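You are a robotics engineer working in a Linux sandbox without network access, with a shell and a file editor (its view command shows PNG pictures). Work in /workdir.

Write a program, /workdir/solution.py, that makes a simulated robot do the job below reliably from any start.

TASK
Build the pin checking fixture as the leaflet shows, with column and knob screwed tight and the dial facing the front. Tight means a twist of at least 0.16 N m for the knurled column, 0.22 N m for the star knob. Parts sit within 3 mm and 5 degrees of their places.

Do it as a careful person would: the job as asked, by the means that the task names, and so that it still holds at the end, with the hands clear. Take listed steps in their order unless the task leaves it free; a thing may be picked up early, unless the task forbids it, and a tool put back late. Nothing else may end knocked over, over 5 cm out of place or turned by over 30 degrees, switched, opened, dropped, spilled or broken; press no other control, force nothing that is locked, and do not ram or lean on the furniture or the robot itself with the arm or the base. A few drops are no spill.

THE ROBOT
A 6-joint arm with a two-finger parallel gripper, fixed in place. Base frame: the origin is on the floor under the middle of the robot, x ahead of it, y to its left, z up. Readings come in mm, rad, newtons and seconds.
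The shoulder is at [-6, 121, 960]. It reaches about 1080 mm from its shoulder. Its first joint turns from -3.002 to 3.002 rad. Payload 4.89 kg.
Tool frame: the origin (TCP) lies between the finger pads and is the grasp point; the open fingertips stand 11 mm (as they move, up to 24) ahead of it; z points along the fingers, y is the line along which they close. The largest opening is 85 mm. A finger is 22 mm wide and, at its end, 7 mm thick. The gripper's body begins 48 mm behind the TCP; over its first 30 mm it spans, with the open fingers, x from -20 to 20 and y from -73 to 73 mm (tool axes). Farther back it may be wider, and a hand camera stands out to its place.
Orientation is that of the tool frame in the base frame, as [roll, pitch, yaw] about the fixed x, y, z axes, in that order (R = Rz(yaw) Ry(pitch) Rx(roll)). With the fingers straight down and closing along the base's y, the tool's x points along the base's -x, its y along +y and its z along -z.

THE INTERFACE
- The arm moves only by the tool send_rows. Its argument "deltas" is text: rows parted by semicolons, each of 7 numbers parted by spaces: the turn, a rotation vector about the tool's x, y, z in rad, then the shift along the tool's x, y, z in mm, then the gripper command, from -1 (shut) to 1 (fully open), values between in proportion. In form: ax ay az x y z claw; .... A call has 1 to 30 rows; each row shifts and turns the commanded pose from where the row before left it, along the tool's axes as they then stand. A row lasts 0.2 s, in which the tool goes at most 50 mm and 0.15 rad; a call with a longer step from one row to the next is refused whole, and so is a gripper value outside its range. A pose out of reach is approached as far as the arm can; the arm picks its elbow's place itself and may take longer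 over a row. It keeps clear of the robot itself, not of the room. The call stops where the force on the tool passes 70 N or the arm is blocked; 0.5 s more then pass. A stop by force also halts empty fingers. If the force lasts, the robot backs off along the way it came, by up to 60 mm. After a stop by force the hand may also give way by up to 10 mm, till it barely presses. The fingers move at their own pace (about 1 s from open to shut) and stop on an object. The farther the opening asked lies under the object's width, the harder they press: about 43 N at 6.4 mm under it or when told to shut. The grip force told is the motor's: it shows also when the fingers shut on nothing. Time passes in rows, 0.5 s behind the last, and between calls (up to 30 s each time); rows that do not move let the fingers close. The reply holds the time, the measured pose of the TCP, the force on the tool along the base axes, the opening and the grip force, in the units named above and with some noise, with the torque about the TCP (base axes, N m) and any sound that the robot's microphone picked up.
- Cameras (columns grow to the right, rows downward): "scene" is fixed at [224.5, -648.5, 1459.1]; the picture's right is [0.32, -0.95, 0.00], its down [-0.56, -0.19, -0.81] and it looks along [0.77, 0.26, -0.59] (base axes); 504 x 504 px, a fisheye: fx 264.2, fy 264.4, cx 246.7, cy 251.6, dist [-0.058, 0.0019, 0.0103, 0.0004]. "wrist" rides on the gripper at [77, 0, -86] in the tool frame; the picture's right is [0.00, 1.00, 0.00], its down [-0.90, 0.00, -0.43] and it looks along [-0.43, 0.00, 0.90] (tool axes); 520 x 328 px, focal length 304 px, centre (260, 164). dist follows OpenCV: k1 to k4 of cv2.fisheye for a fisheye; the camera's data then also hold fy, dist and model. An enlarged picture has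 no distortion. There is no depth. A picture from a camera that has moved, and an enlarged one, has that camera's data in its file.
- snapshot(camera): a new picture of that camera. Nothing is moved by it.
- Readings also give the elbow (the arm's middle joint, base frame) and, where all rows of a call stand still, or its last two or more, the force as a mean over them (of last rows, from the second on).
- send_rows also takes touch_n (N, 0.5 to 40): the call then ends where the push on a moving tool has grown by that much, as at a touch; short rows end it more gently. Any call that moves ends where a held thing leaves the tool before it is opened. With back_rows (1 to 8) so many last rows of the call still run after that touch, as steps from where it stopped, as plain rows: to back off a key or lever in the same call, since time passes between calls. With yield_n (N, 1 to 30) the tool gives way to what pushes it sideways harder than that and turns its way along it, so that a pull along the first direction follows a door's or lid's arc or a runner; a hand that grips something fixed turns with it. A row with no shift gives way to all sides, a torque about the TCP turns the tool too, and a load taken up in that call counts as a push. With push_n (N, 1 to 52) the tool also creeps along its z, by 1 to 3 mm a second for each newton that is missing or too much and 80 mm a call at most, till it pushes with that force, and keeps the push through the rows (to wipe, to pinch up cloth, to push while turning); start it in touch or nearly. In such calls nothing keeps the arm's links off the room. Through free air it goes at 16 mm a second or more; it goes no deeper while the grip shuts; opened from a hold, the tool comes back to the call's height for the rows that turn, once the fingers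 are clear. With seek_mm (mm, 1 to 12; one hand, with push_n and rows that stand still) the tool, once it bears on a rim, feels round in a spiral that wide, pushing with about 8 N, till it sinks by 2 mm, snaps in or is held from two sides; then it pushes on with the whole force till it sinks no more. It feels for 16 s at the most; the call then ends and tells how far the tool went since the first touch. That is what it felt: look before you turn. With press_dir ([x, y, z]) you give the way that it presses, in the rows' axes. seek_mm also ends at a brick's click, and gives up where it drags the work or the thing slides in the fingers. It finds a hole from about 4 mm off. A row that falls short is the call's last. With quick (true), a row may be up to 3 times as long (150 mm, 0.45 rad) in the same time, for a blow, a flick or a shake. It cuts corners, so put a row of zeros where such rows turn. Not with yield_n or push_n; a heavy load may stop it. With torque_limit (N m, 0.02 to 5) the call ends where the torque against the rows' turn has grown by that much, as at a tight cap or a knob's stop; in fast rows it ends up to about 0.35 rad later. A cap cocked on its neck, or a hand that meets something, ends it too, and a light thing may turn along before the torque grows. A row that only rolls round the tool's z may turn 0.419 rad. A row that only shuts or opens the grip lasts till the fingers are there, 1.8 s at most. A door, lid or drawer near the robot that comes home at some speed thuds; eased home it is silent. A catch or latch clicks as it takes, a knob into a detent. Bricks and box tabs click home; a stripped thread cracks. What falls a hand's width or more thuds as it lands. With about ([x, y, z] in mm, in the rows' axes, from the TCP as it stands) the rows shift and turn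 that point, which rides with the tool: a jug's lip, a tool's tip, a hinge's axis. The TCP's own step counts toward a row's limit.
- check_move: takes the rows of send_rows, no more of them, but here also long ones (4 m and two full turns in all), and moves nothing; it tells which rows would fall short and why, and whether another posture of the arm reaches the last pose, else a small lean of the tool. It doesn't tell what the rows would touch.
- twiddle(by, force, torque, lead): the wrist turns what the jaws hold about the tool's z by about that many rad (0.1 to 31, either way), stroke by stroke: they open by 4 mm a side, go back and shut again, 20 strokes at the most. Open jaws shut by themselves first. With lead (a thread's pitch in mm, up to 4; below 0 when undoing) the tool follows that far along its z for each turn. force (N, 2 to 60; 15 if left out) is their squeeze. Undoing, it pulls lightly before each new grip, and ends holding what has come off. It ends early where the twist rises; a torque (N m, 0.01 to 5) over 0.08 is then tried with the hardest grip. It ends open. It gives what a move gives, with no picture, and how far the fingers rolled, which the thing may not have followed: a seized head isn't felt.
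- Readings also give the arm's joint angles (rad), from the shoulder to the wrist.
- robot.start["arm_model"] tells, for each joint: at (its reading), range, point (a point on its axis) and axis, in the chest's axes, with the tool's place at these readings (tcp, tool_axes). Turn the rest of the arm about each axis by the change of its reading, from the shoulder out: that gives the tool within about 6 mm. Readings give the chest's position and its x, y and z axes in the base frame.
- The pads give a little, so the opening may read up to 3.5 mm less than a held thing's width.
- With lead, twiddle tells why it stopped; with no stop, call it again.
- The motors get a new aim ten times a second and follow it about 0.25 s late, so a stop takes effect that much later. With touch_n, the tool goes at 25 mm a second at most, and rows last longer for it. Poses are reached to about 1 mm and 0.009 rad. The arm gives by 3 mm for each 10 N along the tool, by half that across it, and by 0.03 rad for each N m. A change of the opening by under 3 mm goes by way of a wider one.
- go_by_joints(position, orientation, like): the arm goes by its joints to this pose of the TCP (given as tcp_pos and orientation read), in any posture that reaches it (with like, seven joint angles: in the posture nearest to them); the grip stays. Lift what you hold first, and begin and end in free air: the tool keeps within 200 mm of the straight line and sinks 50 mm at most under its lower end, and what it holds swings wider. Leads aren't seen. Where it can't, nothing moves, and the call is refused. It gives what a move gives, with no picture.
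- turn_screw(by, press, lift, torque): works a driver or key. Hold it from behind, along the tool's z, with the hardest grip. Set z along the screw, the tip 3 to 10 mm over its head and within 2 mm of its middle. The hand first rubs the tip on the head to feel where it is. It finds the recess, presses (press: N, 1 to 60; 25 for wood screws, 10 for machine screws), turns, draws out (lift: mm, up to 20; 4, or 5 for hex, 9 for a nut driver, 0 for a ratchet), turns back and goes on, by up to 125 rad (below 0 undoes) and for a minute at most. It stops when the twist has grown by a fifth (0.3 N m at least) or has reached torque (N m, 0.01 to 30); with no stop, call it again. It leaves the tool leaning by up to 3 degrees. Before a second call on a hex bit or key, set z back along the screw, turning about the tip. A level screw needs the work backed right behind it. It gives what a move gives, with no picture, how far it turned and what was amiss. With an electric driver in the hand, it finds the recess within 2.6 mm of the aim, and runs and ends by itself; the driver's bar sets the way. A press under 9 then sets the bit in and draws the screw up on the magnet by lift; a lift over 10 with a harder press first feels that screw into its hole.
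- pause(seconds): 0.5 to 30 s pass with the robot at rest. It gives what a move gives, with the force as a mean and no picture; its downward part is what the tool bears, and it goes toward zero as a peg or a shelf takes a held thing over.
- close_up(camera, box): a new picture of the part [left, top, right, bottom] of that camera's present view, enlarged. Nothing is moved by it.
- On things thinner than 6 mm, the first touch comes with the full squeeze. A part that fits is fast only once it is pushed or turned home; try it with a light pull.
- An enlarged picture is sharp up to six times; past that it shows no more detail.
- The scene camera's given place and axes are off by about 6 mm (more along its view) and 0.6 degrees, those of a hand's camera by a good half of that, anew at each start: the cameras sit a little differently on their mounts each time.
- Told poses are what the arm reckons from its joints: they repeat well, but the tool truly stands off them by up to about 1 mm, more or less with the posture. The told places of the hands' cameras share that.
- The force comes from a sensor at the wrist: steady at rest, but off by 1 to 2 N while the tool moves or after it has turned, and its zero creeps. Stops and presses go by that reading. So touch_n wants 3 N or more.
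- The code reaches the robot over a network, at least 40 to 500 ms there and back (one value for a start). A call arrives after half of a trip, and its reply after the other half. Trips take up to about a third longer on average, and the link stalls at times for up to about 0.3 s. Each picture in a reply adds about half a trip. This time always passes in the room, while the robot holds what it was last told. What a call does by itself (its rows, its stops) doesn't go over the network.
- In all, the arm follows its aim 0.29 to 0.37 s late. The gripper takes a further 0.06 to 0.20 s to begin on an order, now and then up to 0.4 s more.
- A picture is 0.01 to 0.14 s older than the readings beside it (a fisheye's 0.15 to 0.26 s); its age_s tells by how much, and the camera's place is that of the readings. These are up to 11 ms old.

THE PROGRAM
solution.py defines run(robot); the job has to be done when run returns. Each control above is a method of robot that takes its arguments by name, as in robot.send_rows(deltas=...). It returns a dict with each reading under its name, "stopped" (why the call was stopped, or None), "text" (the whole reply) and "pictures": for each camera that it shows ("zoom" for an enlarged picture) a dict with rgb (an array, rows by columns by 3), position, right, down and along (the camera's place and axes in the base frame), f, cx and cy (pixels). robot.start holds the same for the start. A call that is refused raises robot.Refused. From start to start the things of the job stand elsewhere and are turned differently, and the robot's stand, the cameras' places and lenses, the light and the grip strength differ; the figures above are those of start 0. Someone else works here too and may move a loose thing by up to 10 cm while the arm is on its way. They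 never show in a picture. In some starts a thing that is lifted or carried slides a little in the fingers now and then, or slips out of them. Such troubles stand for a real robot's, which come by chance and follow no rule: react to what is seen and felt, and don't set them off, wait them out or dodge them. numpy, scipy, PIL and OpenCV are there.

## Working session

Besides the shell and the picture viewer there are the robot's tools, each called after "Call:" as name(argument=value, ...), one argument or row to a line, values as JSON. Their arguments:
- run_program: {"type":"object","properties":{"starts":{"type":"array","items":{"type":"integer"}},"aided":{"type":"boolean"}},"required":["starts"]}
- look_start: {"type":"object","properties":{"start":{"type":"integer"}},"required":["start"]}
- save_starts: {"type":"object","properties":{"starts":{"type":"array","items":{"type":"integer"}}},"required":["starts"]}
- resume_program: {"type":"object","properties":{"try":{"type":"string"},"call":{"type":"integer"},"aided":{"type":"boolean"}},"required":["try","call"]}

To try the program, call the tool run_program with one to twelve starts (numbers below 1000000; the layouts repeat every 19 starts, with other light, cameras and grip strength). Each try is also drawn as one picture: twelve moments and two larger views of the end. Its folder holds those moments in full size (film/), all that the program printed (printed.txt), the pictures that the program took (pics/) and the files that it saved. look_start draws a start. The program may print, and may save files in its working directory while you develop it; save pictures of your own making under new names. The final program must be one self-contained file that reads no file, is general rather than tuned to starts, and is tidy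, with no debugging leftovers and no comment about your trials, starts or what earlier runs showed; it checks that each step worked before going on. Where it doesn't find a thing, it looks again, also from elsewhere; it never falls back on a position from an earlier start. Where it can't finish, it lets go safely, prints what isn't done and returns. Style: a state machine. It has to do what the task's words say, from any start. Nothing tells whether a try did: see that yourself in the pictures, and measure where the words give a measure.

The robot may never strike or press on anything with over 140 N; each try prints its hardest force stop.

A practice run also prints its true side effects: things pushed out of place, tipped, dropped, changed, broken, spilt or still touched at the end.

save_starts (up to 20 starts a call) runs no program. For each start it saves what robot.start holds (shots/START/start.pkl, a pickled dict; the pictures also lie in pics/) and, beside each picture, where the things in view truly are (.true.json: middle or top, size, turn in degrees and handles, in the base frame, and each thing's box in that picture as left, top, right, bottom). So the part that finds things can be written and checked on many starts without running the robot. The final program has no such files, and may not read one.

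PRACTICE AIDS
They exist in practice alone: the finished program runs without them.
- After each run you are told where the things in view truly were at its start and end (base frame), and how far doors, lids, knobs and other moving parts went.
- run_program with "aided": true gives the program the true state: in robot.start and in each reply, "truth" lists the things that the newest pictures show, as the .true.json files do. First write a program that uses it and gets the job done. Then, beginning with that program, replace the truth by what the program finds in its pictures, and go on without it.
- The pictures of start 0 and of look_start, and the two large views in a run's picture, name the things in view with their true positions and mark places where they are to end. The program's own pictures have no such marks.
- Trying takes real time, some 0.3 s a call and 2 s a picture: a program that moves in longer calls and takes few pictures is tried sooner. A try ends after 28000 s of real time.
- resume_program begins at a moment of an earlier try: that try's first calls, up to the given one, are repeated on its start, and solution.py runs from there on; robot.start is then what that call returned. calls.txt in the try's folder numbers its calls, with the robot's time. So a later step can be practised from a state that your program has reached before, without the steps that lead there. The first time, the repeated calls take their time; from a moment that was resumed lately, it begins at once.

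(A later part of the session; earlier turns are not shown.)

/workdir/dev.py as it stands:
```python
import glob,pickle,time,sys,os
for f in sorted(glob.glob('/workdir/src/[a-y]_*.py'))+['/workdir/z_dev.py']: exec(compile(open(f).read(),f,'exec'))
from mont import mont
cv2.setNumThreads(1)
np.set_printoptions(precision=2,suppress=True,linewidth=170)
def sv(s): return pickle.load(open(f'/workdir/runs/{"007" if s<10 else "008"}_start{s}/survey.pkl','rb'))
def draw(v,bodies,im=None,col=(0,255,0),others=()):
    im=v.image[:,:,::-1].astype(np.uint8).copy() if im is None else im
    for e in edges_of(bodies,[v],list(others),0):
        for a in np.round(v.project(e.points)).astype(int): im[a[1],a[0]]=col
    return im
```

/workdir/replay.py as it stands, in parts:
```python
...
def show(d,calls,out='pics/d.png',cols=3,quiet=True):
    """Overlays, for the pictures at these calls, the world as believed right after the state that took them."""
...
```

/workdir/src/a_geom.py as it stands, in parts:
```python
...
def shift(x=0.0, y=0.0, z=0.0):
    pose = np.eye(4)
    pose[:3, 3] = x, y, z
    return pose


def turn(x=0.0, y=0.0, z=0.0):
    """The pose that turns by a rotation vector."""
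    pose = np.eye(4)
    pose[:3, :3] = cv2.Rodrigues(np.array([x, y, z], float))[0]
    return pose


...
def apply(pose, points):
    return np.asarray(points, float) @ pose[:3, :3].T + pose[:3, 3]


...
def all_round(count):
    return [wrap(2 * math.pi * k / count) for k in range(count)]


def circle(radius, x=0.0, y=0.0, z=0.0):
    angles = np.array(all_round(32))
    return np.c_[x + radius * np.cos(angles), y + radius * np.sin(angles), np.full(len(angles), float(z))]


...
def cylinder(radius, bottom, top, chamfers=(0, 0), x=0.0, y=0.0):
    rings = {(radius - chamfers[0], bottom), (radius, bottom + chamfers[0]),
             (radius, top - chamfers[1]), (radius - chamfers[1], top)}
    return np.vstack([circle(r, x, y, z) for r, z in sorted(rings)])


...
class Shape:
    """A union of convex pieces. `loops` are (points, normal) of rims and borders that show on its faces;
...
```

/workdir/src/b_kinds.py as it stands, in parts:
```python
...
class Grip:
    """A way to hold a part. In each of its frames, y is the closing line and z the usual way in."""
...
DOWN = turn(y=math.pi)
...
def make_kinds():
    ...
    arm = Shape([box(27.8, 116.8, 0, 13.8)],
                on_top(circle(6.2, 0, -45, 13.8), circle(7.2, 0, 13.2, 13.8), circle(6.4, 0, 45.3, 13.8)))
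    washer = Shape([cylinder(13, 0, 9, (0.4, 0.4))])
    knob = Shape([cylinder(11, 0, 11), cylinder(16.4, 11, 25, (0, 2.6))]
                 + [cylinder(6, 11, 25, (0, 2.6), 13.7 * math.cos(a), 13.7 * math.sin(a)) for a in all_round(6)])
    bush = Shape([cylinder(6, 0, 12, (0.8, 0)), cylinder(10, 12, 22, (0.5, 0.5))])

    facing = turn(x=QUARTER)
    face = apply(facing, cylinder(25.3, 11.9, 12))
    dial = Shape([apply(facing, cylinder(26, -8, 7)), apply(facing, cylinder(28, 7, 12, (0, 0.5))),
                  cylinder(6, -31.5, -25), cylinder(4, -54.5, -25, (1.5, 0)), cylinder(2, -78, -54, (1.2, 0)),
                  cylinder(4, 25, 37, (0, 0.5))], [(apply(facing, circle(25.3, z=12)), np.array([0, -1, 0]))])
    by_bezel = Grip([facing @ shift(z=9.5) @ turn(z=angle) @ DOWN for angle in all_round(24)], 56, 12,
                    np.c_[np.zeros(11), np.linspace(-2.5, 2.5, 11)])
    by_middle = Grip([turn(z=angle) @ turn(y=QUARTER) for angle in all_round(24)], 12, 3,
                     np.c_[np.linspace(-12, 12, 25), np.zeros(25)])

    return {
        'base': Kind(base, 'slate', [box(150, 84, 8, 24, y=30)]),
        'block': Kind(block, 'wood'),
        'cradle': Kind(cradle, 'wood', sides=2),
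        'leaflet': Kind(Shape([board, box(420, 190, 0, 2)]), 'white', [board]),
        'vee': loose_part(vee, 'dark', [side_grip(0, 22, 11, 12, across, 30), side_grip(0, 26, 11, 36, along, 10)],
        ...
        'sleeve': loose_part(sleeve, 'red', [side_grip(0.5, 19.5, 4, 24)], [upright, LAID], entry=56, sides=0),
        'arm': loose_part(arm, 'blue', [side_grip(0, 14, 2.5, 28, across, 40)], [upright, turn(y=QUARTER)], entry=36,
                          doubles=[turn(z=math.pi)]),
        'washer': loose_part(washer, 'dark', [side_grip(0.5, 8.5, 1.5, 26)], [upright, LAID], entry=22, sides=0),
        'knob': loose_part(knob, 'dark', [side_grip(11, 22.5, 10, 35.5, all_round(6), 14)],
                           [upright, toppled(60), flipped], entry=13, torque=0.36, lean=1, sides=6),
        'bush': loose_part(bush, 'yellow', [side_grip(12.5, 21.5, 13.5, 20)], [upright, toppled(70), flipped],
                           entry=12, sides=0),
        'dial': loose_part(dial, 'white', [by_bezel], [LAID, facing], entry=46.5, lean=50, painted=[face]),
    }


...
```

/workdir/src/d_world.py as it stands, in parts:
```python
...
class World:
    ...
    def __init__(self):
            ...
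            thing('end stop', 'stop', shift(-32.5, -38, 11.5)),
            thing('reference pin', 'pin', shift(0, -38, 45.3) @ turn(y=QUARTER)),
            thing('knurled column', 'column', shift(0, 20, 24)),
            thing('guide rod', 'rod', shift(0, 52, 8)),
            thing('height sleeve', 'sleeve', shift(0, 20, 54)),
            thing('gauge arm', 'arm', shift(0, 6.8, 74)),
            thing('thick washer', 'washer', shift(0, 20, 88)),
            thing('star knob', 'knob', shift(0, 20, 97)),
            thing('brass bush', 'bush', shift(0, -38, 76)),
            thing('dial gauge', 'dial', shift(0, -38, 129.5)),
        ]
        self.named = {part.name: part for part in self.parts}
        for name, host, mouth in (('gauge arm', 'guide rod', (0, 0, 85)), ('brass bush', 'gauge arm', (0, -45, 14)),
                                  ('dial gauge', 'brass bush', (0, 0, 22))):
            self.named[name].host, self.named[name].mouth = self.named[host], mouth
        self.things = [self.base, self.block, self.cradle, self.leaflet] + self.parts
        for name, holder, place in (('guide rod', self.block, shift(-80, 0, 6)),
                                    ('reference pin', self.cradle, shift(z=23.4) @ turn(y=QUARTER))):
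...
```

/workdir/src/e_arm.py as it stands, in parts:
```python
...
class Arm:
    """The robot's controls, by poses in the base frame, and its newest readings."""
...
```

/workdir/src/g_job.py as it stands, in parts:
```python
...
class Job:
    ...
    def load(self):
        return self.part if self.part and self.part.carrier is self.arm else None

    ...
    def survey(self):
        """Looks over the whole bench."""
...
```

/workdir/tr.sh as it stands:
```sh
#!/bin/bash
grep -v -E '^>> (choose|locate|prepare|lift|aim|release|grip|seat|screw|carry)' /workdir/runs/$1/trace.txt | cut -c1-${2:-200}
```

```bash
cd /workdir; cat src/g_job.py
```

```text
# ---------------------------------------------------------------- the job

STATIONS = [(450, -10, -10), (450, 420, -10), (570, 420, 5), (720, 420, 14), (720, -10, 14), (570, -10, 5)]
TILES = [[0, 0, 325, 205], [195, 0, 520, 205]]
LOOKOUTS = [(x, y, BENCH) for x, side in ((400, 1), (650, -1), (900, 1)) for y in (-220, 150, 520)[::side]]
PROBES = [np.array([x, y, 0]) for x in range(-2, 3) for y in range(-2, 3) if abs(x * y) < 4]
PITCH = 1.25
PATIENCE = 8    # how often a state may be entered for the same part


class Job:
    """The state machine. Each state is a method that returns the next one, or raises Trouble."""

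    def __init__(self, robot):
        self.robot = robot
        self.arm = Arm(robot)
        self.camera = Camera(robot.start['pictures']['wrist'], self.arm.pose)
        self.world = World()
        self.planner = Planner(self.world, self.camera)
        self.overview = []
        self.part = self.plan = None
        self.calibrated = False
        self.shaken = False     # whether something has fallen since the fixture was last inspected
        self.visits = collections.Counter()

    def run(self):
        state = self.survey
        while state:
            self.visits[state.__name__, self.part] += 1
            if self.visits[state.__name__, self.part] > PATIENCE:
                state = self.finish
            try:
                state = state()
            except (Trouble, self.robot.Refused) as trouble:
                print(f'{self.part.name if self.part else "bench"}, {state.__name__}: {trouble}')
                state = None if state == self.finish else self.recover

    # ---- moving and looking

    def travel(self, goal):
        stopped = self.arm.follow(self.planner.route(self.arm.pose, goal, self.arm.opening, self.load))
        if stopped or self.arm.miss(goal) > 12:
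            raise Trouble(f'the arm did not get there ({stopped or "it fell short"})')

    def picture(self, box=None):
        if box is None:
            picture = self.robot.snapshot(camera='wrist')['pictures']['wrist']
        else:
            picture = self.robot.close_up(camera='wrist', box=box)['pictures']['zoom']
        return View(self.camera, picture, self.arm.pose, self.arm.width)

    def close_up(self, *things):
        points = np.vstack([apply(thing.pose, thing.kind.shape.points) for thing in things])
        return self.picture(self.camera.box_round(points, self.arm.pose))

    def face(self, thing, distance, azimuth, point=None):
        point = thing.middle if point is None else point
        self.travel(self.planner.vantage(thing, point, distance, azimuth, self.arm.opening, self.load))

    def sight_base(self, views, spread, weight=1.0):
        base = self.world.base
        found = self.world.fit(base, views, spread)
        self.trace('base', found)
        if found.support < 0.5:
            base.lose()
            raise Trouble('the base is not where it was')
        base.pose = blend(base.pose, found.pose, weight)

    # ---- the part in the hand

    @property
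    def load(self):
        return self.part if self.part and self.part.carrier is self.arm else None

    @property
    def holding(self):
        return self.arm.width > self.plan.width - 5

    @property
    def pads(self):
        """The frame between the pads, in the tool's."""
        return shift(z=finger_reach(self.plan.width) - 8)

    def fit_load(self, view, along, across, degrees):
        """Fits the held part, letting it lie somewhat farther along the fingers, across them, or turned."""
        spread = (across, 0.7, along, 0.008, degrees * DEGREE, 0.01)
        return match(*self.part.body, [view], self.world.bodies(self.part), spread, self.arm.pose @ self.pads)

    def check_load(self):
        """Checks that the part is still held, and follows it up if it has slid in the fingers."""
        if not self.holding:
            raise Trouble('it has slipped out of the fingers')
        view = self.close_up(self.part)
        still = self.fit_load(view, 0.3, 0.7, 0.5)
        self.trace('load', still)
        slid = max((self.fit_load(view, along, 0.3, degrees) for along, degrees in ((5, 3), (14, 15))),
                   key=lambda found: found.support)
        self.trace('load', slid)
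        if max(still.support, slid.support) < 0.45:
            raise Trouble('it is not seen as it should lie in the fingers')
        if slid.support > still.support + 0.1:
            self.part.pose = slid.pose

    def target(self):
        """The pose of the tool at which the held part is at its goal."""
        goal = self.plan.goal
        if self.plan.fitting:
            goal = shift(*self.world.play(self.part)) @ self.world.base.pose @ goal
        return goal @ inverse(self.part.place)

    def height_to_go(self):
        return self.arm.height - self.target()[2, 3]

    def hover(self, height):
        """Brings the lower end of the held part to a height straight above its goal."""
        target, points = self.target(), apply(self.part.place, self.part.kind.shape.points)
        heights = apply(target, points)[:, 2]
        tip = points[heights < heights.min() + 0.5].mean(0)
        for _ in range(2):
            self.arm.glide(shift(z=height) @ target, 4, tip)
        self.trace('hover', target)

    def insert(self, enough):
        """Lowers the held part to within `enough` of its seat. Where it catches, it is tried a little to each side."""
        arm = self.arm
        self.hover(min(self.part.kind.entry + 3, self.height_to_go() + 1))
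        lowest, spots = math.inf, []
        for force in [5] * 22 + [8] * 10:
            arm.move_by((0, 0, -self.height_to_go() - 3), 0.8, touch_n=force)
            self.trace('touch', self.target())
            if not self.holding:
                raise Trouble('it has slipped out of the fingers')
            height = self.height_to_go()
            if height < enough:
                return
            if height < lowest - 1.5 or not spots:
                lowest, spots = height, self.spots_to_try(height < self.part.kind.entry - 4)
            spot = spots.pop(0)
            arm.move_by((0, 0, max(spot[2] - arm.height, 1)), 3)
            arm.move_by((spot - arm.pose[:3, 3]) * [1, 1, 0], 3)
        raise Trouble('it does not go in')

    def spots_to_try(self, engaged):
        """Places for the TCP just above and beside where it is: first toward the seat, the way it is pushed,
        and along the pads, where the hold is least well known."""
        arm = self.arm
        lead = np.array(arm.reply['wrist_force']) / 6 if engaged else self.target()[:3, 3] - arm.pose[:3, 3]
        lead = np.clip(lead, -1, 1) * [1, 1, 0]
        probes = [probe for probe in PROBES if 0 < norm(probe) < (1.5 if engaged else 3)]
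        probes.sort(key=lambda probe: norm(probe - lead) + 0.5 * abs((probe - lead) @ arm.pose[:3, 1]))
        return [arm.pose[:3, 3] + probe + 2 * UP for probe in probes]

    def let_go(self):
        arm, part = self.arm, self.part
        part.put(part.pose)
        arm.set_opening(max(self.plan.width + 7, arm.width), 2)
        clear = backed_off(arm.pose, part.kind.shape, part.pose)
        arm.glide(arm.pose @ shift(z=-12), 4)
        arm.glide(clear, 15)
        arm.set_opening(OPEN)

    # ---- states

    def survey(self):
        """Looks over the whole bench."""
        self.arm.set_opening(OPEN)
        self.overview = []
        for x, y, tilt in STATIONS:
            self.travel(shift(x, y, BENCH + 370) @ turn(y=-tilt * DEGREE) @ DOWN)
            self.overview += [self.picture(tile) for tile in TILES]
        self.camera.learn_tint(self.overview)
        self.world.map_bench(self.overview)
        return self.calibrate

    def calibrate(self):
        """Learns from views of the base how the camera sits; then finds all else in the survey's pictures."""
        world, base = self.world, self.world.base
        world.search_each(base, self.overview)
        if base.pose is None:
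            raise Trouble('the base is not seen')
        world.find_leaflet(self.overview)
        views = []
        for height, rolls in ((215, (-2.1, 0, 2.1)), (135, (2.1, 0, -2.1))):
            for roll in rolls:
                over = shift(*base.middle[:2], BENCH + height) @ DOWN
                self.travel(self.planner.within_reach(np.r_[Posture(over).polar[:5], roll]))
                views.append(self.close_up(base))
        fit = calibrate(self.camera, base, views, [])
        self.trace('calibration', fit)
        if fit < 0.6:
            self.camera.correction = np.eye(4)
            raise Trouble('the views of the base do not agree')
        self.calibrated = True
        world.map_bench(views)
        world.find_all(self.overview)
        return self.choose

    def choose(self):
        """Takes up the leaflet's next part."""
        world = self.world
        if world.base.pose is None:
            return self.hunt
        left = [part for part in world.parts if part.carrier is not world.base]
        if self.shaken or not left:
            return self.inspect
        self.part = left[0]
        return self.locate if self.part.pose is not None else self.hunt

    def hunt(self):
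        """Looks for the base or the part, whichever is missing: round where it was, then all over the bench."""
        world = self.world
        thing = world.base if world.base.pose is None else self.part.carrier or self.part
        turned = self.visits['hunt', self.part] - 1
        looks = [(point, 0.7 * turned * (-1) ** turned) for point in LOOKOUTS]
        if thing.last_seen is not None:
            looks = [((*thing.last_seen[:2, 3], BENCH), angle + turned) for angle in (0, 2, -2)] + looks
        for point, angle in looks:
            self.face(None, 340, bearing_of(point) + angle, point)
            world.refresh(self.picture(), thing)
            if thing.pose is not None:
                return self.choose
        raise Trouble(f'the {thing.name} is not found')

    def locate(self):
        """Sees where the part is now, and what is round it."""
        part = self.part
        self.face(part, 330, bearing_of(part.middle))
        self.world.refresh(self.picture(), part.carrier or part)
        return self.prepare if part.pose is not None and self.world.base.pose is not None else self.choose

    def prepare(self):
        """Plans to fit the part; or first to move it to a better place, or to move a part that is in its way."""
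        part, planner = self.part, self.planner
        near = self.world.neighbours(part)
        in_the_way = [other for gap, other in near if gap < 3 and other.middle[2] > part.middle[2] + 5
                      and apply(other.pose, other.kind.shape.points)[:, 2].min() > BENCH + 5]
        self.plan = None if in_the_way else planner.plan_fitting(part) or planner.plan_moving(part)
        for other in in_the_way or [other for _, other in near]:
            if not self.plan:
                self.part, self.plan = other, planner.plan_moving(other)
        if not self.plan:
            raise Trouble('there is no way to grip it')
        return self.aim

    def aim(self):
        """Measures the part closely from two sides, ending over it."""
        part, shape = self.part, self.part.kind.shape
        over = backed_off(part.pose @ self.plan.hold, shape, part.pose)
        self.face(part, 190 + shape.radius, heading(over @ DOWN) + math.copysign(QUARTER, Posture(over).roll))
        views = [self.close_up(part)]
        self.travel(over)
        views.append(self.close_up(part))
        found = self.world.fit(part, views, level(4, 6, 1.5))
        self.trace('aim', found)
        if min(support([(shape, found.pose)], [view], self.world.bodies(part))[0] for view in views) < 0.5:
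            part.false_leads.append(part.middle)
            part.lose()
            raise Trouble('it is not where it was seen')
        as_planned = angle_between(found.pose[:3, 1], part.pose[:3, 1]) < 20 * DEGREE
        part.pose = found.pose
        return self.grip if as_planned else self.prepare

    def grip(self):
        arm, part, plan = self.arm, self.part, self.plan
        tool = part.pose @ plan.hold
        arm.set_opening(plan.opening, 2)
        arm.glide(backed_off(tool, part.kind.shape, part.pose) @ shift(z=25))
        stopped = arm.glide(tool, 3, touch_n=7)
        if arm.miss(tool) > 4:
            raise Trouble(f'the hand met something on the way in ({stopped})')
        arm.set_opening(0, 2)
        self.trace('grip', tool)
        if not plan.width - 5 < arm.width < plan.width + 2.5:
            raise Trouble(f'the fingers shut to {arm.width:.0f} mm, not to {plan.width:.0f} mm')
        offset = inverse(arm.pose @ self.pads) @ tool @ self.pads
        squared = shift(offset[0, 3], 0, offset[2, 3]) @ turn(y=turn_vector(offset)[1])
        part.put(arm.pose @ self.pads @ squared @ inverse(plan.hold @ self.pads), arm)
        found = self.fit_load(self.close_up(part), 0.3, 3, 0.5)
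        self.trace('load', found)
        if found.support < 0.45:
            raise Trouble('it is not seen as it should lie in the fingers')
        seen = shift(x=(inverse(arm.pose) @ found.pose - part.place)[0, 3]) @ part.place
        part.place = blend(part.place, seen, 0.5)
        return self.lift

    def lift(self):
        """Lifts the part clear; or, if it is in its place already and only sits amiss, goes on to set it right."""
        arm, part, plan = self.arm, self.part, self.plan
        offset = part.pose[:3, 3] - (self.world.base.pose @ part.seat)[:3, 3]
        engaged = norm(offset[:2]) < 4 and offset[2] < part.kind.entry - 4
        if engaged and plan.fitting:
            return self.screw if part.kind.torque else self.seat
        arm.move_by((0, 0, 26 + engaged * part.kind.entry), 4)
        if not self.holding:
            raise Trouble('it has slipped out of the fingers')
        return self.carry if plan.fitting else self.set_down

    def carry(self):
        """Brings the part over its seat, checking on the way where the base is and how the part is held."""
        entry = self.part.kind.entry
        lowest = apply(self.world.base.pose @ self.plan.goal, self.part.kind.shape.points)[:, 2].min()
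        high = shift(z=max(entry + 30, BENCH + 135 - lowest)) @ self.target()
        self.travel(self.planner.within_reach(Posture(high).polar))
        self.sight_base([self.picture()], level(4, 2, 0.3), 0.2)
        self.arm.glide(shift(z=entry + 16) @ self.target(), 10)
        self.check_load()
        self.sight_base([self.picture()], level(1.2, 0.6, 0.3), 0.5)
        return self.screw if self.part.kind.torque else self.seat

    def seat(self):
        self.insert(3)
        self.check_load()
        return self.release if self.height_to_go() < 3.5 else self.seat

    def screw(self):
        arm, kind = self.arm, self.part.kind
        if self.height_to_go() > kind.entry - 4:
            self.insert(kind.entry - 4)
        self.part.put(self.world.base.pose @ self.plan.goal)
        for _ in range(5):
            arm.note(self.robot.twiddle(by=31, lead=PITCH, torque=kind.torque))
            self.trace('twiddle', self.world.base.pose @ self.plan.goal @ self.plan.hold)
            if arm.reply['stopped']:
                break
        return self.release

    def release(self):
        self.let_go()
        return self.verify

    def set_down(self):
        arm = self.arm
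        self.travel(shift(z=60) @ self.target())
        self.check_load()
        arm.glide(shift(z=8) @ self.target(), 4, touch_n=7)
        arm.move_by((0, 0, -self.height_to_go() - 12), 0.8, touch_n=4)
        self.trace('set down', self.target())
        self.part.put(self.plan.goal if self.holding else self.part.pose)
        self.let_go()
        return self.choose

    def judge_fit(self, part, views):
        """Notes how a part sits in the fixture. If it sits amiss, it counts as loose again."""
        found = self.world.measure(part, views)
        distance, degrees = self.world.misfit(part, found.pose)
        self.trace('verify', found, part, 'misfit %.1f mm %.1f deg' % (distance, degrees))
        if found.support < 0.45 and found.seen > 0.25:
            print(f'{part.name}: it is not seen in its place')
            part.lose()
        elif distance > 2.6 or degrees > 3.8:
            print(f'{part.name}: it sits {distance:.1f} mm and {degrees:.1f} degrees off its place')
            part.put(found.pose)
        else:
            part.put(found.pose, self.world.base)

    def verify(self):
        """Checks from two sides that the part sits in its seat."""
        world, part = self.world, self.part
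        part.put(shift(*world.play(part)) @ world.base.pose @ self.plan.goal, world.base)
        views, azimuth = [], heading(self.arm.pose @ DOWN)
        for offset in (0, math.copysign(QUARTER, Posture(self.arm.pose).roll)):
            self.face(part, 200, azimuth + offset)
            views.append(self.close_up(part, world.base))
        self.sight_base(views, level(1.5, 1, 1))
        for thing in [world.named['gauge arm']] * (part.kind is KINDS['knob']) + [part]:
            self.judge_fit(thing, views)
        return self.choose

    def inspect(self):
        """Checks all fitted parts from three sides."""
        world, views = self.world, []
        for angle in (-1.9, 0, 1.9):
            self.face(None, 260, bearing_of(world.base.middle) + angle, world.base.middle + 45 * UP)
            views.append(self.close_up(world.base, *world.riders(world.base)))
        self.sight_base(views, level(3, 2, 1))
        for part in world.riders(world.base):
            self.judge_fit(part, views)
        self.shaken = False
        return self.finish if len(world.riders(world.base)) == len(world.parts) else self.choose

    def recover(self):
        """Gets the hand free and empty, so that the step can be begun anew."""
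        arm, part = self.arm, self.part
        if self.load and not self.holding:
            part.lose()
            self.shaken = True
        if self.load:
            arm.move_by((0, 0, max(BENCH + 190 - arm.height, 0)), 4, touch_n=20)
            self.plan = self.planner.plan_putting_away(part, self.plan.width) or self.plan
            return self.finish if self.plan.fitting else self.set_down
        arm.set_opening(max(arm.opening, arm.width + 7), 2)
        if arm.height < BENCH + 190:
            arm.glide(arm.pose @ shift(z=-60), 5, touch_n=20)
        arm.set_opening(OPEN)
        return self.choose if self.calibrated else self.survey

    def finish(self):
        """Leaves the hand empty and clear, and tells what is left undone."""
        arm, world = self.arm, self.world
        left = [part.name for part in world.parts if part.carrier is not world.base]
        print('Not done: ' + ', '.join(left) if left else 'The fixture is built.')
        if self.load and self.holding:
            for spot in world.free_spots(self.part)[:1]:
                self.travel(shift(*(spot - arm.pose[:3, 3]) * [1, 1, 0]) @ arm.pose)
            arm.move_by((0, 0, BENCH - arm.height), 2, touch_n=5)
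            self.let_go()
        self.travel(self.planner.within_reach(Posture(shift(z=max(BENCH + 300 - arm.height, 0)) @ arm.pose).polar))
        return None


def run(robot):
    Job(robot).run()
```

```bash
cd /workdir; ./tr.sh 018_start6 170 | tail -50; cat dbg6.py; ls runs/018_start6; cat runs/018_start6/printed.txt | tail -20
```

```text
   load s=0.76 seen=0.64 [ 0.06  0.03  0.01  0.03  0.06 -0.07]
   base s=0.93 seen=0.92 [593.96 110.14 740.13 -89.9 ]
   load s=0.81 seen=0.64 [ 0.01  0.13 -0.06  0.01 -0.06 -0.09]
   load s=0.84 seen=0.64 [-0.11  0.12 -0.05  0.   -0.48 -0.04]
   base s=0.93 seen=0.91 [593.87 110.3  740.15 -89.9 ]
   hover off [-0.46  0.22 15.41 -0.12  0.16 -0.02] F [-2.8  4.5  0.8] w 33.7  
   touch off [ 0.14  0.12  8.81 -0.12  0.05 -0.02] F [ 1.2 -0.5 -0.1] w 33.7 stopped in row 11: touch 
   twiddle off [ -0.26   0.01   7.42  -0.57  -0.39 -59.66] F [0.27 0.47 0.58] w 51.1  
   twiddle off [  0.14   0.11   4.52  -0.51   0.2  -59.32] F [-0.1   1.23 -0.24] w 51.1  
   twiddle off [-0.06  0.31  3.82  0.29  0.68 18.77] F [ 1.42 -0.21 -0.95] w 51.1 the twist at the wrist rose to the torque asked for 
>> verify star knob call 324 t=988
   base s=0.75 seen=1.00 [593.78 109.98 740.15 -89.99]
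   verify s=0.96 seen=0.76 [-0.09 -0.28  0.04 -2.48  0.58  1.05] gauge arm misfit 0.5 mm 1.5 deg
   verify s=0.81 seen=1.00 [ 0.04 -0.09  0.58 -0.3  -0.29 18.57] star knob misfit 0.6 mm 0.4 deg
   plan brass bush FIT w 20 open 36 lean pick 0 tips [ 0.  -0.  16.5] goal [  0. -38.  76.  -0.   0.  90.]
   aim s=0.99 seen=1.00 [ 0.47 -0.15  0.74 -0.    0.    0.81]
   grip off [-0.45  0.45 -1.16 -0.21 -0.08  0.17] F [-1.03 -0.05  0.33] w 20.0  
   load s=1.00 seen=0.71 [ 0.12  0.08  0.11  0.01  0.   -0.01]
   base s=0.95 seen=1.00 [593.84 109.92 740.04 -90.16]
   load s=1.00 seen=0.72 [ 0.05  0.08  0.08  0.07  0.1  -0.01]
   load s=1.00 seen=0.72 [-0.01  0.08  0.23  0.08  0.27 -0.01]
   base s=0.95 seen=1.00 [593.92 109.78 740.12 -90.14]
   hover off [ 0.11  0.14 14.23  0.02 -0.07  0.05] F [-0.3  0.2  0.6] w 20.0  
   touch off [ 0.11  0.04  0.03  0.02 -0.07  0.05] F [-0.2 -0.4  0.1] w 20.0 stopped in row 23: touch 
   load s=0.81 seen=0.52 [ 0.09 -0.01  0.05 -0.01 -0.02  0.  ]
   load s=0.81 seen=0.56 [-1.22 -0.03  0.71 -0.01 -2.95 -0.01]
>> verify brass bush call 353 t=1049
   base s=0.92 seen=1.00 [594.02 110.03 740.02 -90.09]
   verify s=0.88 seen=0.86 [ 0.06  0.05 -0.15 -0.06 -0.01  0.24] brass bush misfit 1.0 mm 0.1 deg
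   IN-HAND error (tool frame) [0.03 0.06 0.28] tilt 0.1
   plan dial gauge FIT w 56 open 64 lean pick 60 tips [ -2.7  -3.5 -10. ] goal [  0. -38. 129.   0.   0.   0.]
   aim s=0.77 seen=1.00 [ 0.    0.41 -0.42  0.    0.    1.3 ]
   grip off [ 0.84 -0.4   0.26 -0.17  0.21  0.03] F [ 0.45 -0.44  0.43] w 55.1  
   load s=0.93 seen=0.91 [ 0.34  0.14  0.03  0.26 -0.04 -0.18]
   base s=0.93 seen=0.84 [593.77 109.94 739.92 -90.08]
   load s=0.97 seen=0.90 [ 0.13  0.16 -0.01  0.23 -0.03 -0.18]
   load s=0.97 seen=0.90 [ 0.08  0.17 -0.02  0.21 -0.18 -0.18]
   base s=0.94 seen=0.75 [593.81 109.98 739.89 -90.15]
   hover off [-0.84 -1.15 49.44  0.22  0.06  0.26] F [-11.6   3.5  10.1] w 55.1  
   touch off [-0.64 -0.55 -0.96  0.37 -0.25  0.37] F [0.9 1.4 2.7] w 55.1  
   load s=0.68 seen=0.81 [ 0.8   0.24  0.09  0.03 -0.09 -0.05]
   load s=0.93 seen=0.80 [-0.05  0.16 -0.72  0.16 -4.56  0.01]
>> verify dial gauge call 384 t=1123
   base s=0.85 seen=1.00 [593.9  110.1  739.96 -90.13]
   verify s=0.76 seen=0.97 [ 0.14  2.32 -0.96  0.06 -0.19 -1.23] dial gauge misfit 2.8 mm 1.2 deg
dial gauge: it sits 2.8 mm and 1.2 degrees off its place
   IN-HAND error (tool frame) [-2.43  0.18  2.33] tilt 4.6
>> hunt dial gauge call 390 t=1136
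>> finish dial gauge call 409 t=1186
Not done: dial gauge
from replay import *
import io,contextlib
mode=sys.argv[2]
if mode=='A':
    def picture(self, box=None):
        if box is None: picture = self.robot.snapshot(camera='wrist')['pictures']['wrist']
        else: picture = self.robot.close_up(camera='wrist', box=box)['pictures']['zoom']
        view = View(self.camera, picture)
        view.told=self.arm.pose@self.camera.mount
        view.hand = [(shape, self.arm.pose) for shape in hand(round(self.arm.width))[:2]]
        return view
    Job.picture=picture
_ut=DevJob.use_truth
def ut(s):
    _ut(s); a,b=s.world.parts[:2]
    if a.middle[1]<b.middle[1]: a.pose,b.pose=b.pose,a.pose
DevJob.use_truth=ut
Arm.miss=lambda s,g:0
job=replay(sys.argv[1],quiet=False,upto=235)
calls.txt
film
film.png
log.pkl
pics
printed.txt
solution.py
trace.txt
```

```bash
cd /workdir; python - <<'E'
import re
s=open('src/b_kinds.py').read()
old=s[s.index("    face = apply(facing, cylinder(25.3, 11.9, 12))"):s.index("    by_middle = Grip(")]
new='''    face = apply(facing, cylinder(25.3, 9.9, 10))
    dial = Shape([apply(facing, cylinder(26, -10, 5)), apply(facing, cylinder(28, 5, 10, (0, 0.5))),
                  cylinder(6, -31.5, -25), cylinder(4, -54.5, -25, (1.5, 0)), cylinder(2, -78, -54, (1.2, 0)),
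                  cylinder(4, 25, 37, (0, 0.5))], [(apply(facing, circle(25.3, z=10)), np.array([0, -1, 0]))])
    by_bezel = Grip([facing @ shift(z=7.5) @ turn(z=angle) @ DOWN for angle in all_round(24)], 56, 12,
                    np.c_[np.zeros(11), np.linspace(-2.5, 2.5, 11)])
'''
s=s.replace(old,new)
open('src/b_kinds.py','w').write(s)
E
cat > dbg10.py <<'E'
from replay import *
Arm.miss=lambda s,g:0
job=show('runs/018_start6',[361,363,367,386,388,380],cols=3,quiet=False)
E
OMP_NUM_THREADS=1 timeout 560 python dbg10.py 2>&1 | tail -30; grep -n -E 'close_up|snapshot' runs/018_start6/calls.txt | tail -40 | cut -c1-100 | head -24
```

```text
   verify s=0.88 seen=0.86 [ 0.06  0.05 -0.15 -0.06 -0.01  0.24] brass bush misfit 1.0 mm 0.1 deg
   IN-HAND error (tool frame) [0.03 0.06 0.28] tilt 0.1
>> choose brass bush call 357 t=1055
>> locate dial gauge call 357 t=1055
>> prepare dial gauge call 359 t=1059
   plan dial gauge FIT w 56 open 64 lean pick 60 tips [-2.  -3.  -7.5] goal [  0. -38. 129.   0.   0.   0.]
>> aim dial gauge call 359 t=1059
   aim s=0.84 seen=1.00 [-0.12  0.41 -0.46  0.    0.   -0.43]
>> grip dial gauge call 363 t=1067
   grip off [ 0.29 -2.94 -1.2  -0.17  0.21 -0.49] F [ 0.45 -0.44  0.43] w 55.1  
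   load s=0.93 seen=0.91 [ 0.34  0.1   0.02  0.31 -0.09 -0.21]
>> lift dial gauge call 368 t=1078
>> carry dial gauge call 369 t=1082
   base s=0.93 seen=0.84 [593.77 109.94 739.92 -90.08]
   load s=0.99 seen=0.91 [ 0.1   0.13 -0.02  0.29 -0.14 -0.19]
   load s=0.98 seen=0.91 [ 0.1   0.13 -0.12  0.26 -0.58 -0.16]
   base s=0.94 seen=0.75 [593.81 109.98 739.89 -90.15]
>> seat dial gauge call 374 t=1092
   hover off [-2.8  -1.14 49.44  0.22  0.06  0.26] F [-11.6   3.5  10.1] w 55.1  
   touch off [-2.6  -0.54 -0.96  0.37 -0.25  0.37] F [0.9 1.4 2.7] w 55.1  
   load s=0.70 seen=0.79 [-0.37  0.17  0.13  0.1  -0.18 -0.07]
   load s=0.92 seen=0.79 [ 0.01  0.14 -0.57 -0.02 -4.51  0.18]
>> release dial gauge call 380 t=1113
>> verify dial gauge call 384 t=1123
   base s=0.90 seen=1.00 [593.93 110.08 739.81 -90.15]
   verify s=0.79 seen=0.97 [ 0.13  0.3  -0.8   0.09  0.09 -1.23] dial gauge misfit 1.4 mm 1.2 deg
   IN-HAND error (tool frame) [-2.47  0.23  2.15] tilt 4.5
>> choose dial gauge call 388 t=1130
>> inspect dial gauge call 388 t=1130
STOP at 390 close_up
297:297 760.6 s close_up
299:299 765.1 s snapshot
301:301 769.6 s close_up
303:303 773.9 s close_up
308:308 785.4 s close_up
311:311 794.3 s snapshot
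313:313 796.8 s close_up
314:314 797.5 s snapshot
326:326 989.4 s close_up
328:328 993.7 s close_up
330:330 998.5 s snapshot
332:332 1002.5 s close_up
334:334 1006.8 s close_up
339:339 1018.4 s close_up
342:342 1026.7 s snapshot
344:344 1029.7 s close_up
345:345 1030.3 s snapshot
349:349 1040.6 s close_up
355:355 1050.8 s close_up
357:357 1055.1 s close_up
359:359 1059.1 s snapshot
361:361 1062.2 s close_up
363:363 1067.5 s close_up
368:368 1079.0 s close_up
```

```bash
cd /workdir; sed -i 's/\[361,363,367,386,388,380\]/[361,363,368,373,386,388]/' dbg10.py; grep -n -E 'close_up|snapshot' runs/018_start6/calls.txt | tail -17 | head -8 | cut -c1-100; OMP_NUM_THREADS=1 timeout 560 python dbg10.py >/dev/null 2>&1; python - <<'E'
import pickle
L=pickle.load(open('/workdir/runs/018_start6/log.pkl','rb'))
for i in (359,388):
    for t in L[i][2]['truth']:
        if 'dial' in t['name'] or 'base' in t['name'] or 'bush' in t['name']: print(i,t)
E
```

```text
368:368 1079.0 s close_up
371:371 1089.4 s snapshot
373:373 1092.1 s close_up
374:374 1092.8 s snapshot
380:380 1113.7 s close_up
386:386 1126.4 s close_up
388:388 1130.6 s close_up
390:390 1136.7 s snapshot
359 {'name': 'fixture base', 'centre': [594.0, 110.0, 759.0], 'size': [150.0, 144.0, 38.0], 'yaw': -90.0, 'tilt': 0, 'foot_top_z': [740.0, 778.0]}
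359 {'name': 'brass bush', 'centre': [556.0, 109.0, 826.0], 'size': [20.0, 20.0, 22.0], 'yaw': 109.0, 'tilt': 0, 'foot_top_z': [815.0, 837.0]}
359 {'name': 'dial gauge', 'centre': [723.0, -85.0, 750.0], 'size': [56.0, 20.0, 114.0], 'yaw': 1.0, 'tilt': 90, 'foot_top_z': [740.0, 760.0]}
388 {'name': 'fixture base', 'centre': [594.0, 110.0, 759.0], 'size': [150.0, 144.0, 38.0], 'yaw': -90.0, 'tilt': 0, 'foot_top_z': [740.0, 778.0]}
388 {'name': 'brass bush', 'centre': [556.0, 109.0, 826.0], 'size': [20.0, 20.0, 22.0], 'yaw': 110.0, 'tilt': 0, 'foot_top_z': [815.0, 837.0]}
388 {'name': 'dial gauge', 'centre': [556.0, 109.0, 848.0], 'size': [56.0, 20.0, 114.0], 'yaw': -91.0, 'tilt': 0, 'foot_top_z': [792.0, 905.0]}
```

View /workdir/pics/d.png

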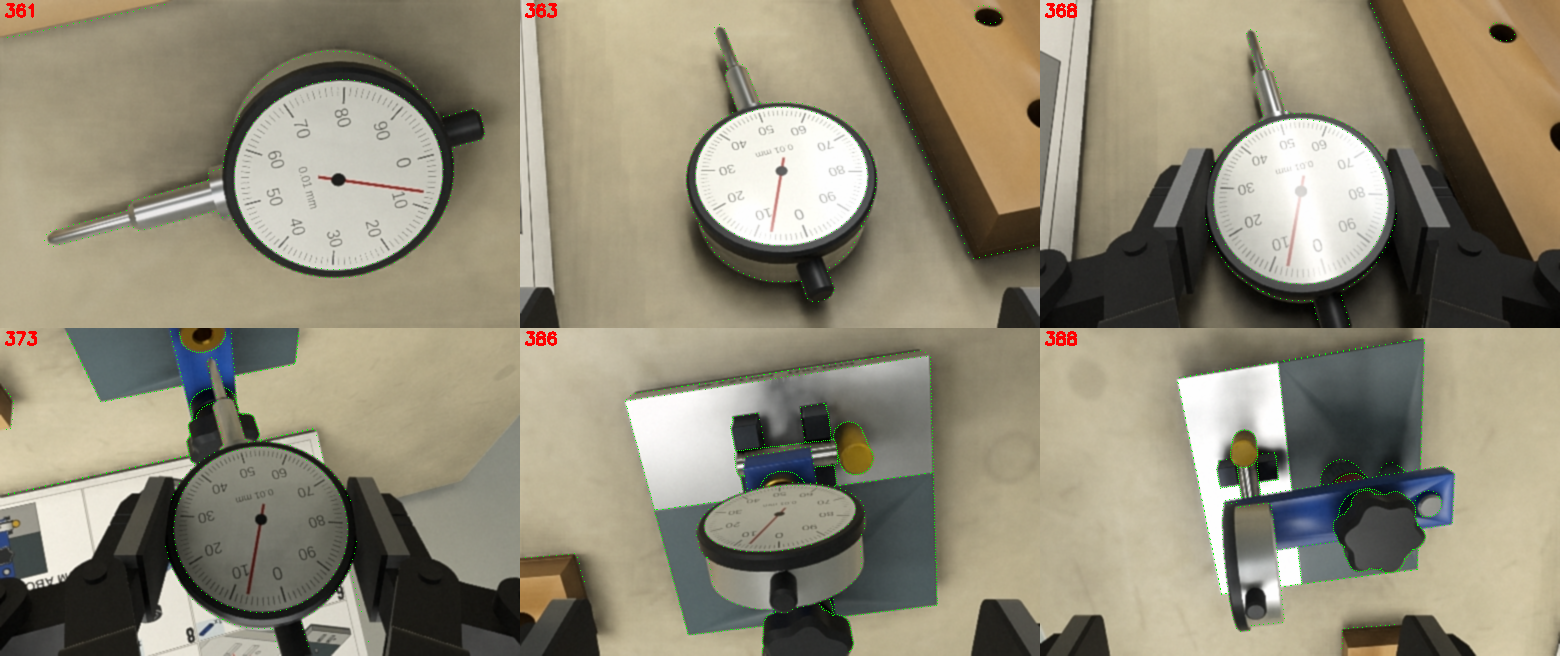

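```bash
cd /workdir; sed -i 's/cylinder(2, -78, -54, (1.2, 0))/cylinder(2, -77, -54, (1.2, 0))/; s/cylinder(4, 25, 37, (0, 0.5))/cylinder(4, 25, 36.5, (0, 0.5))/; s/entry=46.5, lean=50/entry=45.5, lean=50/' src/b_kinds.py; sed -i 's/shift(0, -38, 129.5)/shift(0, -38, 129)/; s/shift(0, -38, 76)/shift(0, -38, 75.7)/' src/d_world.py; ls shots | head -30; cat t_survey.py; python - <<'E'
import pickle,glob,json
known={'fixture base','parts block','pin cradle','vee block','end stop','reference pin','knurled column','guide rod','height sleeve','gauge arm','thick washer','star knob','brass bush','dial gauge'}
for s in range(19):
    d=pickle.load(open(f'/workdir/runs/{"007" if s<10 else "008"}_start{s}/survey.pkl','rb'))
    if s==0: print(type(d), d.keys() if isinstance(d,dict) else (len(d), type(d[0]), d[0].keys() if isinstance(d[0],dict) else len(d[0])))
    T={}
    for r in d:
        for t in r['truth']: T[(t['name'],tuple(t['centre']))]=t
    for f in glob.glob(f'/workdir/shots/{s}/pics/*.true.json'):
        j=json.load(open(f))
        for t in (j if isinstance(j,list) else j.get('things',[])):
            if 'centre' in t: T[(t['name'],tuple(t['centre']))]=t
    print(s,'; '.join(f"{t['name']} {[int(x) for x in t['centre'][:2]]} {[int(x) for x in t['size']]} y{t['yaw']:.0f}" for t in T.values() if t['name'] not in known))
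E
```

```text
0
1
10
11
12
13
14
15
16
17
18
2
3
4
5
6
7
8
9
from dev import *
from multiprocessing import Pool
def one(s):
    pics=sv(s); cam=Camera(); views=[mkview(cam,p) for p in pics]; cam.learn_tint(views); w=World(); w.map_bench(views)
    truth={(t['name'],tuple(t['centre'])):t for p in pics for t in p['truth']}; out=[]; t0=time.time()
    order=[w.base,w.block,w.cradle]+sorted(w.parts,key=lambda t:(t.kind.paint=='steel',-t.kind.shape.radius))
    for t in order:
        m=w.search(t,views,t.kind.rests[:1])
        c=[x for x in truth.values() if x['name'].split()[-1]==t.name.split()[-1] and ('vee' in x['name'])==('vee' in t.name)]
        if m.pose is None: out.append('%s:none%s'%(t.name,'' if c else '(unseen)')); continue
        mid=apply(m.pose,t.kind.shape.middle); x=min(c,key=lambda x:norm(mid-x['centre'])) if c else None
        d=norm(mid-x['centre']) if c else -1
        dy=0
        if c and t.kind.sides and d<8: dy=abs(wrap((heading(m.pose)-x['yaw']*DEGREE)*t.kind.sides))/t.kind.sides/DEGREE
        if (not 0<=d<7) or m.support<.75 or dy>4: out.append('%s: s=%.2f seen=%.2f d=%.0f dy=%.0f'%(t.name,m.support,m.seen,d,dy))
    return '%d %.0fs '%(s,time.time()-t0)+' | '.join(out)
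cv2.setNumThreads(1)
with Pool(2) as p:
    for r in p.imap(one,[int(a) for a in sys.argv[1:]] or range(19)): print(r,flush=True)
<class 'list'> (8, <class 'dict'>, dict_keys(['position', 'right', 'down', 'along', 'f', 'cx', 'cy', 'age_s', 'rgb', 'tcp', 'R', 'truth']))
0 
1 
2 
3 blue plug [675, -227] [14, 14, 70] y-90
4 leaflet [927, 382] [420, 193, 265] y-82; blue plug [625, -227] [14, 14, 70] y-90
5 
6 leaflet [892, 15] [420, 193, 265] y-91
7 
8 leaflet [871, 372] [420, 193, 265] y-98; blue plug [575, -177] [14, 14, 70] y-90; diameter gauge head [705, -265] [76, 90, 96] y-90
9 leaflet [879, 190] [420, 193, 265] y-83Traceback (most recent call last):
  File "<stdin>", line 13, in <module>
  File "<stdin>", line 13, in <genexpr>
KeyError: 'size'
```

```bash
cd /workdir; python - <<'E'
import pickle,glob,json
known={'fixture base','parts block','pin cradle','vee block','end stop','reference pin','knurled column','guide rod','height sleeve','gauge arm','thick washer','star knob','brass bush','dial gauge'}
for s in range(19):
    d=pickle.load(open(f'/workdir/runs/{"007" if s<10 else "008"}_start{s}/survey.pkl','rb'))
    T={}
    for r in d:
        for t in r['truth']: T[(t['name'],tuple(t['centre']))]=t
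    for f in glob.glob(f'/workdir/shots/{s}/pics/*.true.json'):
        j=json.load(open(f))
        for t in (j if isinstance(j,list) else j.get('things',[])):
            if 'centre' in t: T[(t['name'],tuple(t['centre']))]=t
    b=[t for t in T.values() if t['name']=='fixture base']
    print(s,'base',[int(x) for x in b[0]['centre'][:2]],int(b[0]['yaw']),'|','; '.join(f"{t['name']} {[int(x) for x in t['centre']]} {[int(x) for x in t.get('size',[])]} y{t.get('yaw',0):.0f}" for t in T.values() if t['name'] not in known))
E
ls shots/6/pics
```

```text
0 base [707, 178] -88 | 
1 base [725, 133] -164 | 
2 base [831, 247] -5 | 
3 base [566, 21] 30 | blue plug [675, -227, 747] [14, 14, 70] y-90
4 base [481, 290] 56 | leaflet [927, 382, 873] [420, 193, 265] y-82; blue plug [625, -227, 747] [14, 14, 70] y-90
5 base [751, 122] -105 | 
6 base [594, 110] -90 | leaflet [892, 15, 873] [420, 193, 265] y-91
7 base [765, 202] 110 | 
8 base [454, 459] 24 | leaflet [871, 372, 873] [420, 193, 265] y-98; blue plug [575, -177, 747] [14, 14, 70] y-90; diameter gauge head [705, -265, 788] [76, 90, 96] y-90
9 base [544, 210] -90 | leaflet [879, 190, 873] [420, 193, 265] y-83
10 base [674, 278] 160 | blue plug [775, -327, 747] [14, 14, 70] y-90; blue lead [636, -395, 743] [] y0
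11 base [641, 129] -87 | 
12 base [539, 235] -17 | leaflet [901, 127, 873] [420, 193, 265] y-90
13 base [484, 356] 88 | blue plug [625, -277, 747] [14, 14, 70] y-90
14 base [597, 211] 112 | 
15 base [612, 266] 82 | leaflet [910, 349, 873] [420, 193, 265] y-100; blue plug [625, -177, 747] [14, 14, 70] y-90; diameter gauge head [755, -265, 788] [76, 90, 96] y-90; blue lead [486, -245, 743] [] y0
16 base [638, 240] -1 | blue plug [775, -227, 747] [14, 14, 70] y-90; blue lead [636, -295, 743] [] y0
17 base [570, 344] -100 | leaflet [862, 268, 873] [420, 193, 265] y-103; blue plug [575, -177, 747] [14, 14, 70] y-90; diameter gauge head [705, -265, 788] [76, 90, 96] y-90
18 base [464, 191] -106 | leaflet [867, 370, 873] [420, 193, 265] y-100; blue plug [575, -227, 747] [14, 14, 70] y-90
000_scene.json
000_scene.png
000_scene.true.json
000_wrist.json
000_wrist.png
000_wrist.true.json
```

```bash
cd /workdir; cat mont.py; python - <<'E'
import pickle,cv2,numpy as np,glob,os
fs=sorted((f for f in glob.glob('runs/018_start6/pics/*.png') if 'scene' not in f),key=lambda f:int(os.path.basename(f).split('_')[0]))
L=[cv2.resize(cv2.imread(f),(390,246)) for f in fs[1:13]]
for s in (4,9,12,17):
    d=pickle.load(open(f'/workdir/runs/{"007" if s<10 else "008"}_start{s}/survey.pkl','rb'))
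    L+=[cv2.resize(r['rgb'][:,:,::-1],(390,246)) for r in d if r['tcp'][0]>500][:2] if s in (9,12) else [cv2.resize(r['rgb'][:,:,::-1],(390,246)) for r in d if r['tcp'][0]>500][:2]
cv2.imwrite('pics/d.png',np.vstack([np.hstack(L[i:i+4]) for i in range(0,len(L),4)]))
E
```

```text
import sys,cv2,numpy as np
def mont(files,out,cols=4,scale=1.0,flip=False,label=True):
    ims=[]
    for f in files:
        im=cv2.imread(f) if isinstance(f,str) else f
        if flip: im=im[::-1,::-1].copy()
        if scale!=1: im=cv2.resize(im,None,fx=scale,fy=scale,interpolation=cv2.INTER_AREA)
        if label and isinstance(f,str): cv2.putText(im,f.split('/')[-1][:-4],(3,14),0,.5,(0,0,255),1)
        ims.append(im)
    h=max(i.shape[0] for i in ims); w=max(i.shape[1] for i in ims)
    ims=[cv2.copyMakeBorder(i,0,h-i.shape[0],0,w-i.shape[1],0) for i in ims]
    while len(ims)%cols: ims.append(ims[0]*0)
    cv2.imwrite(out,np.vstack([np.hstack(ims[i:i+cols]) for i in range(0,len(ims),cols)]))
if __name__=='__main__':
    mont(sys.argv[4:],sys.argv[1],int(sys.argv[2]),float(sys.argv[3]))
```

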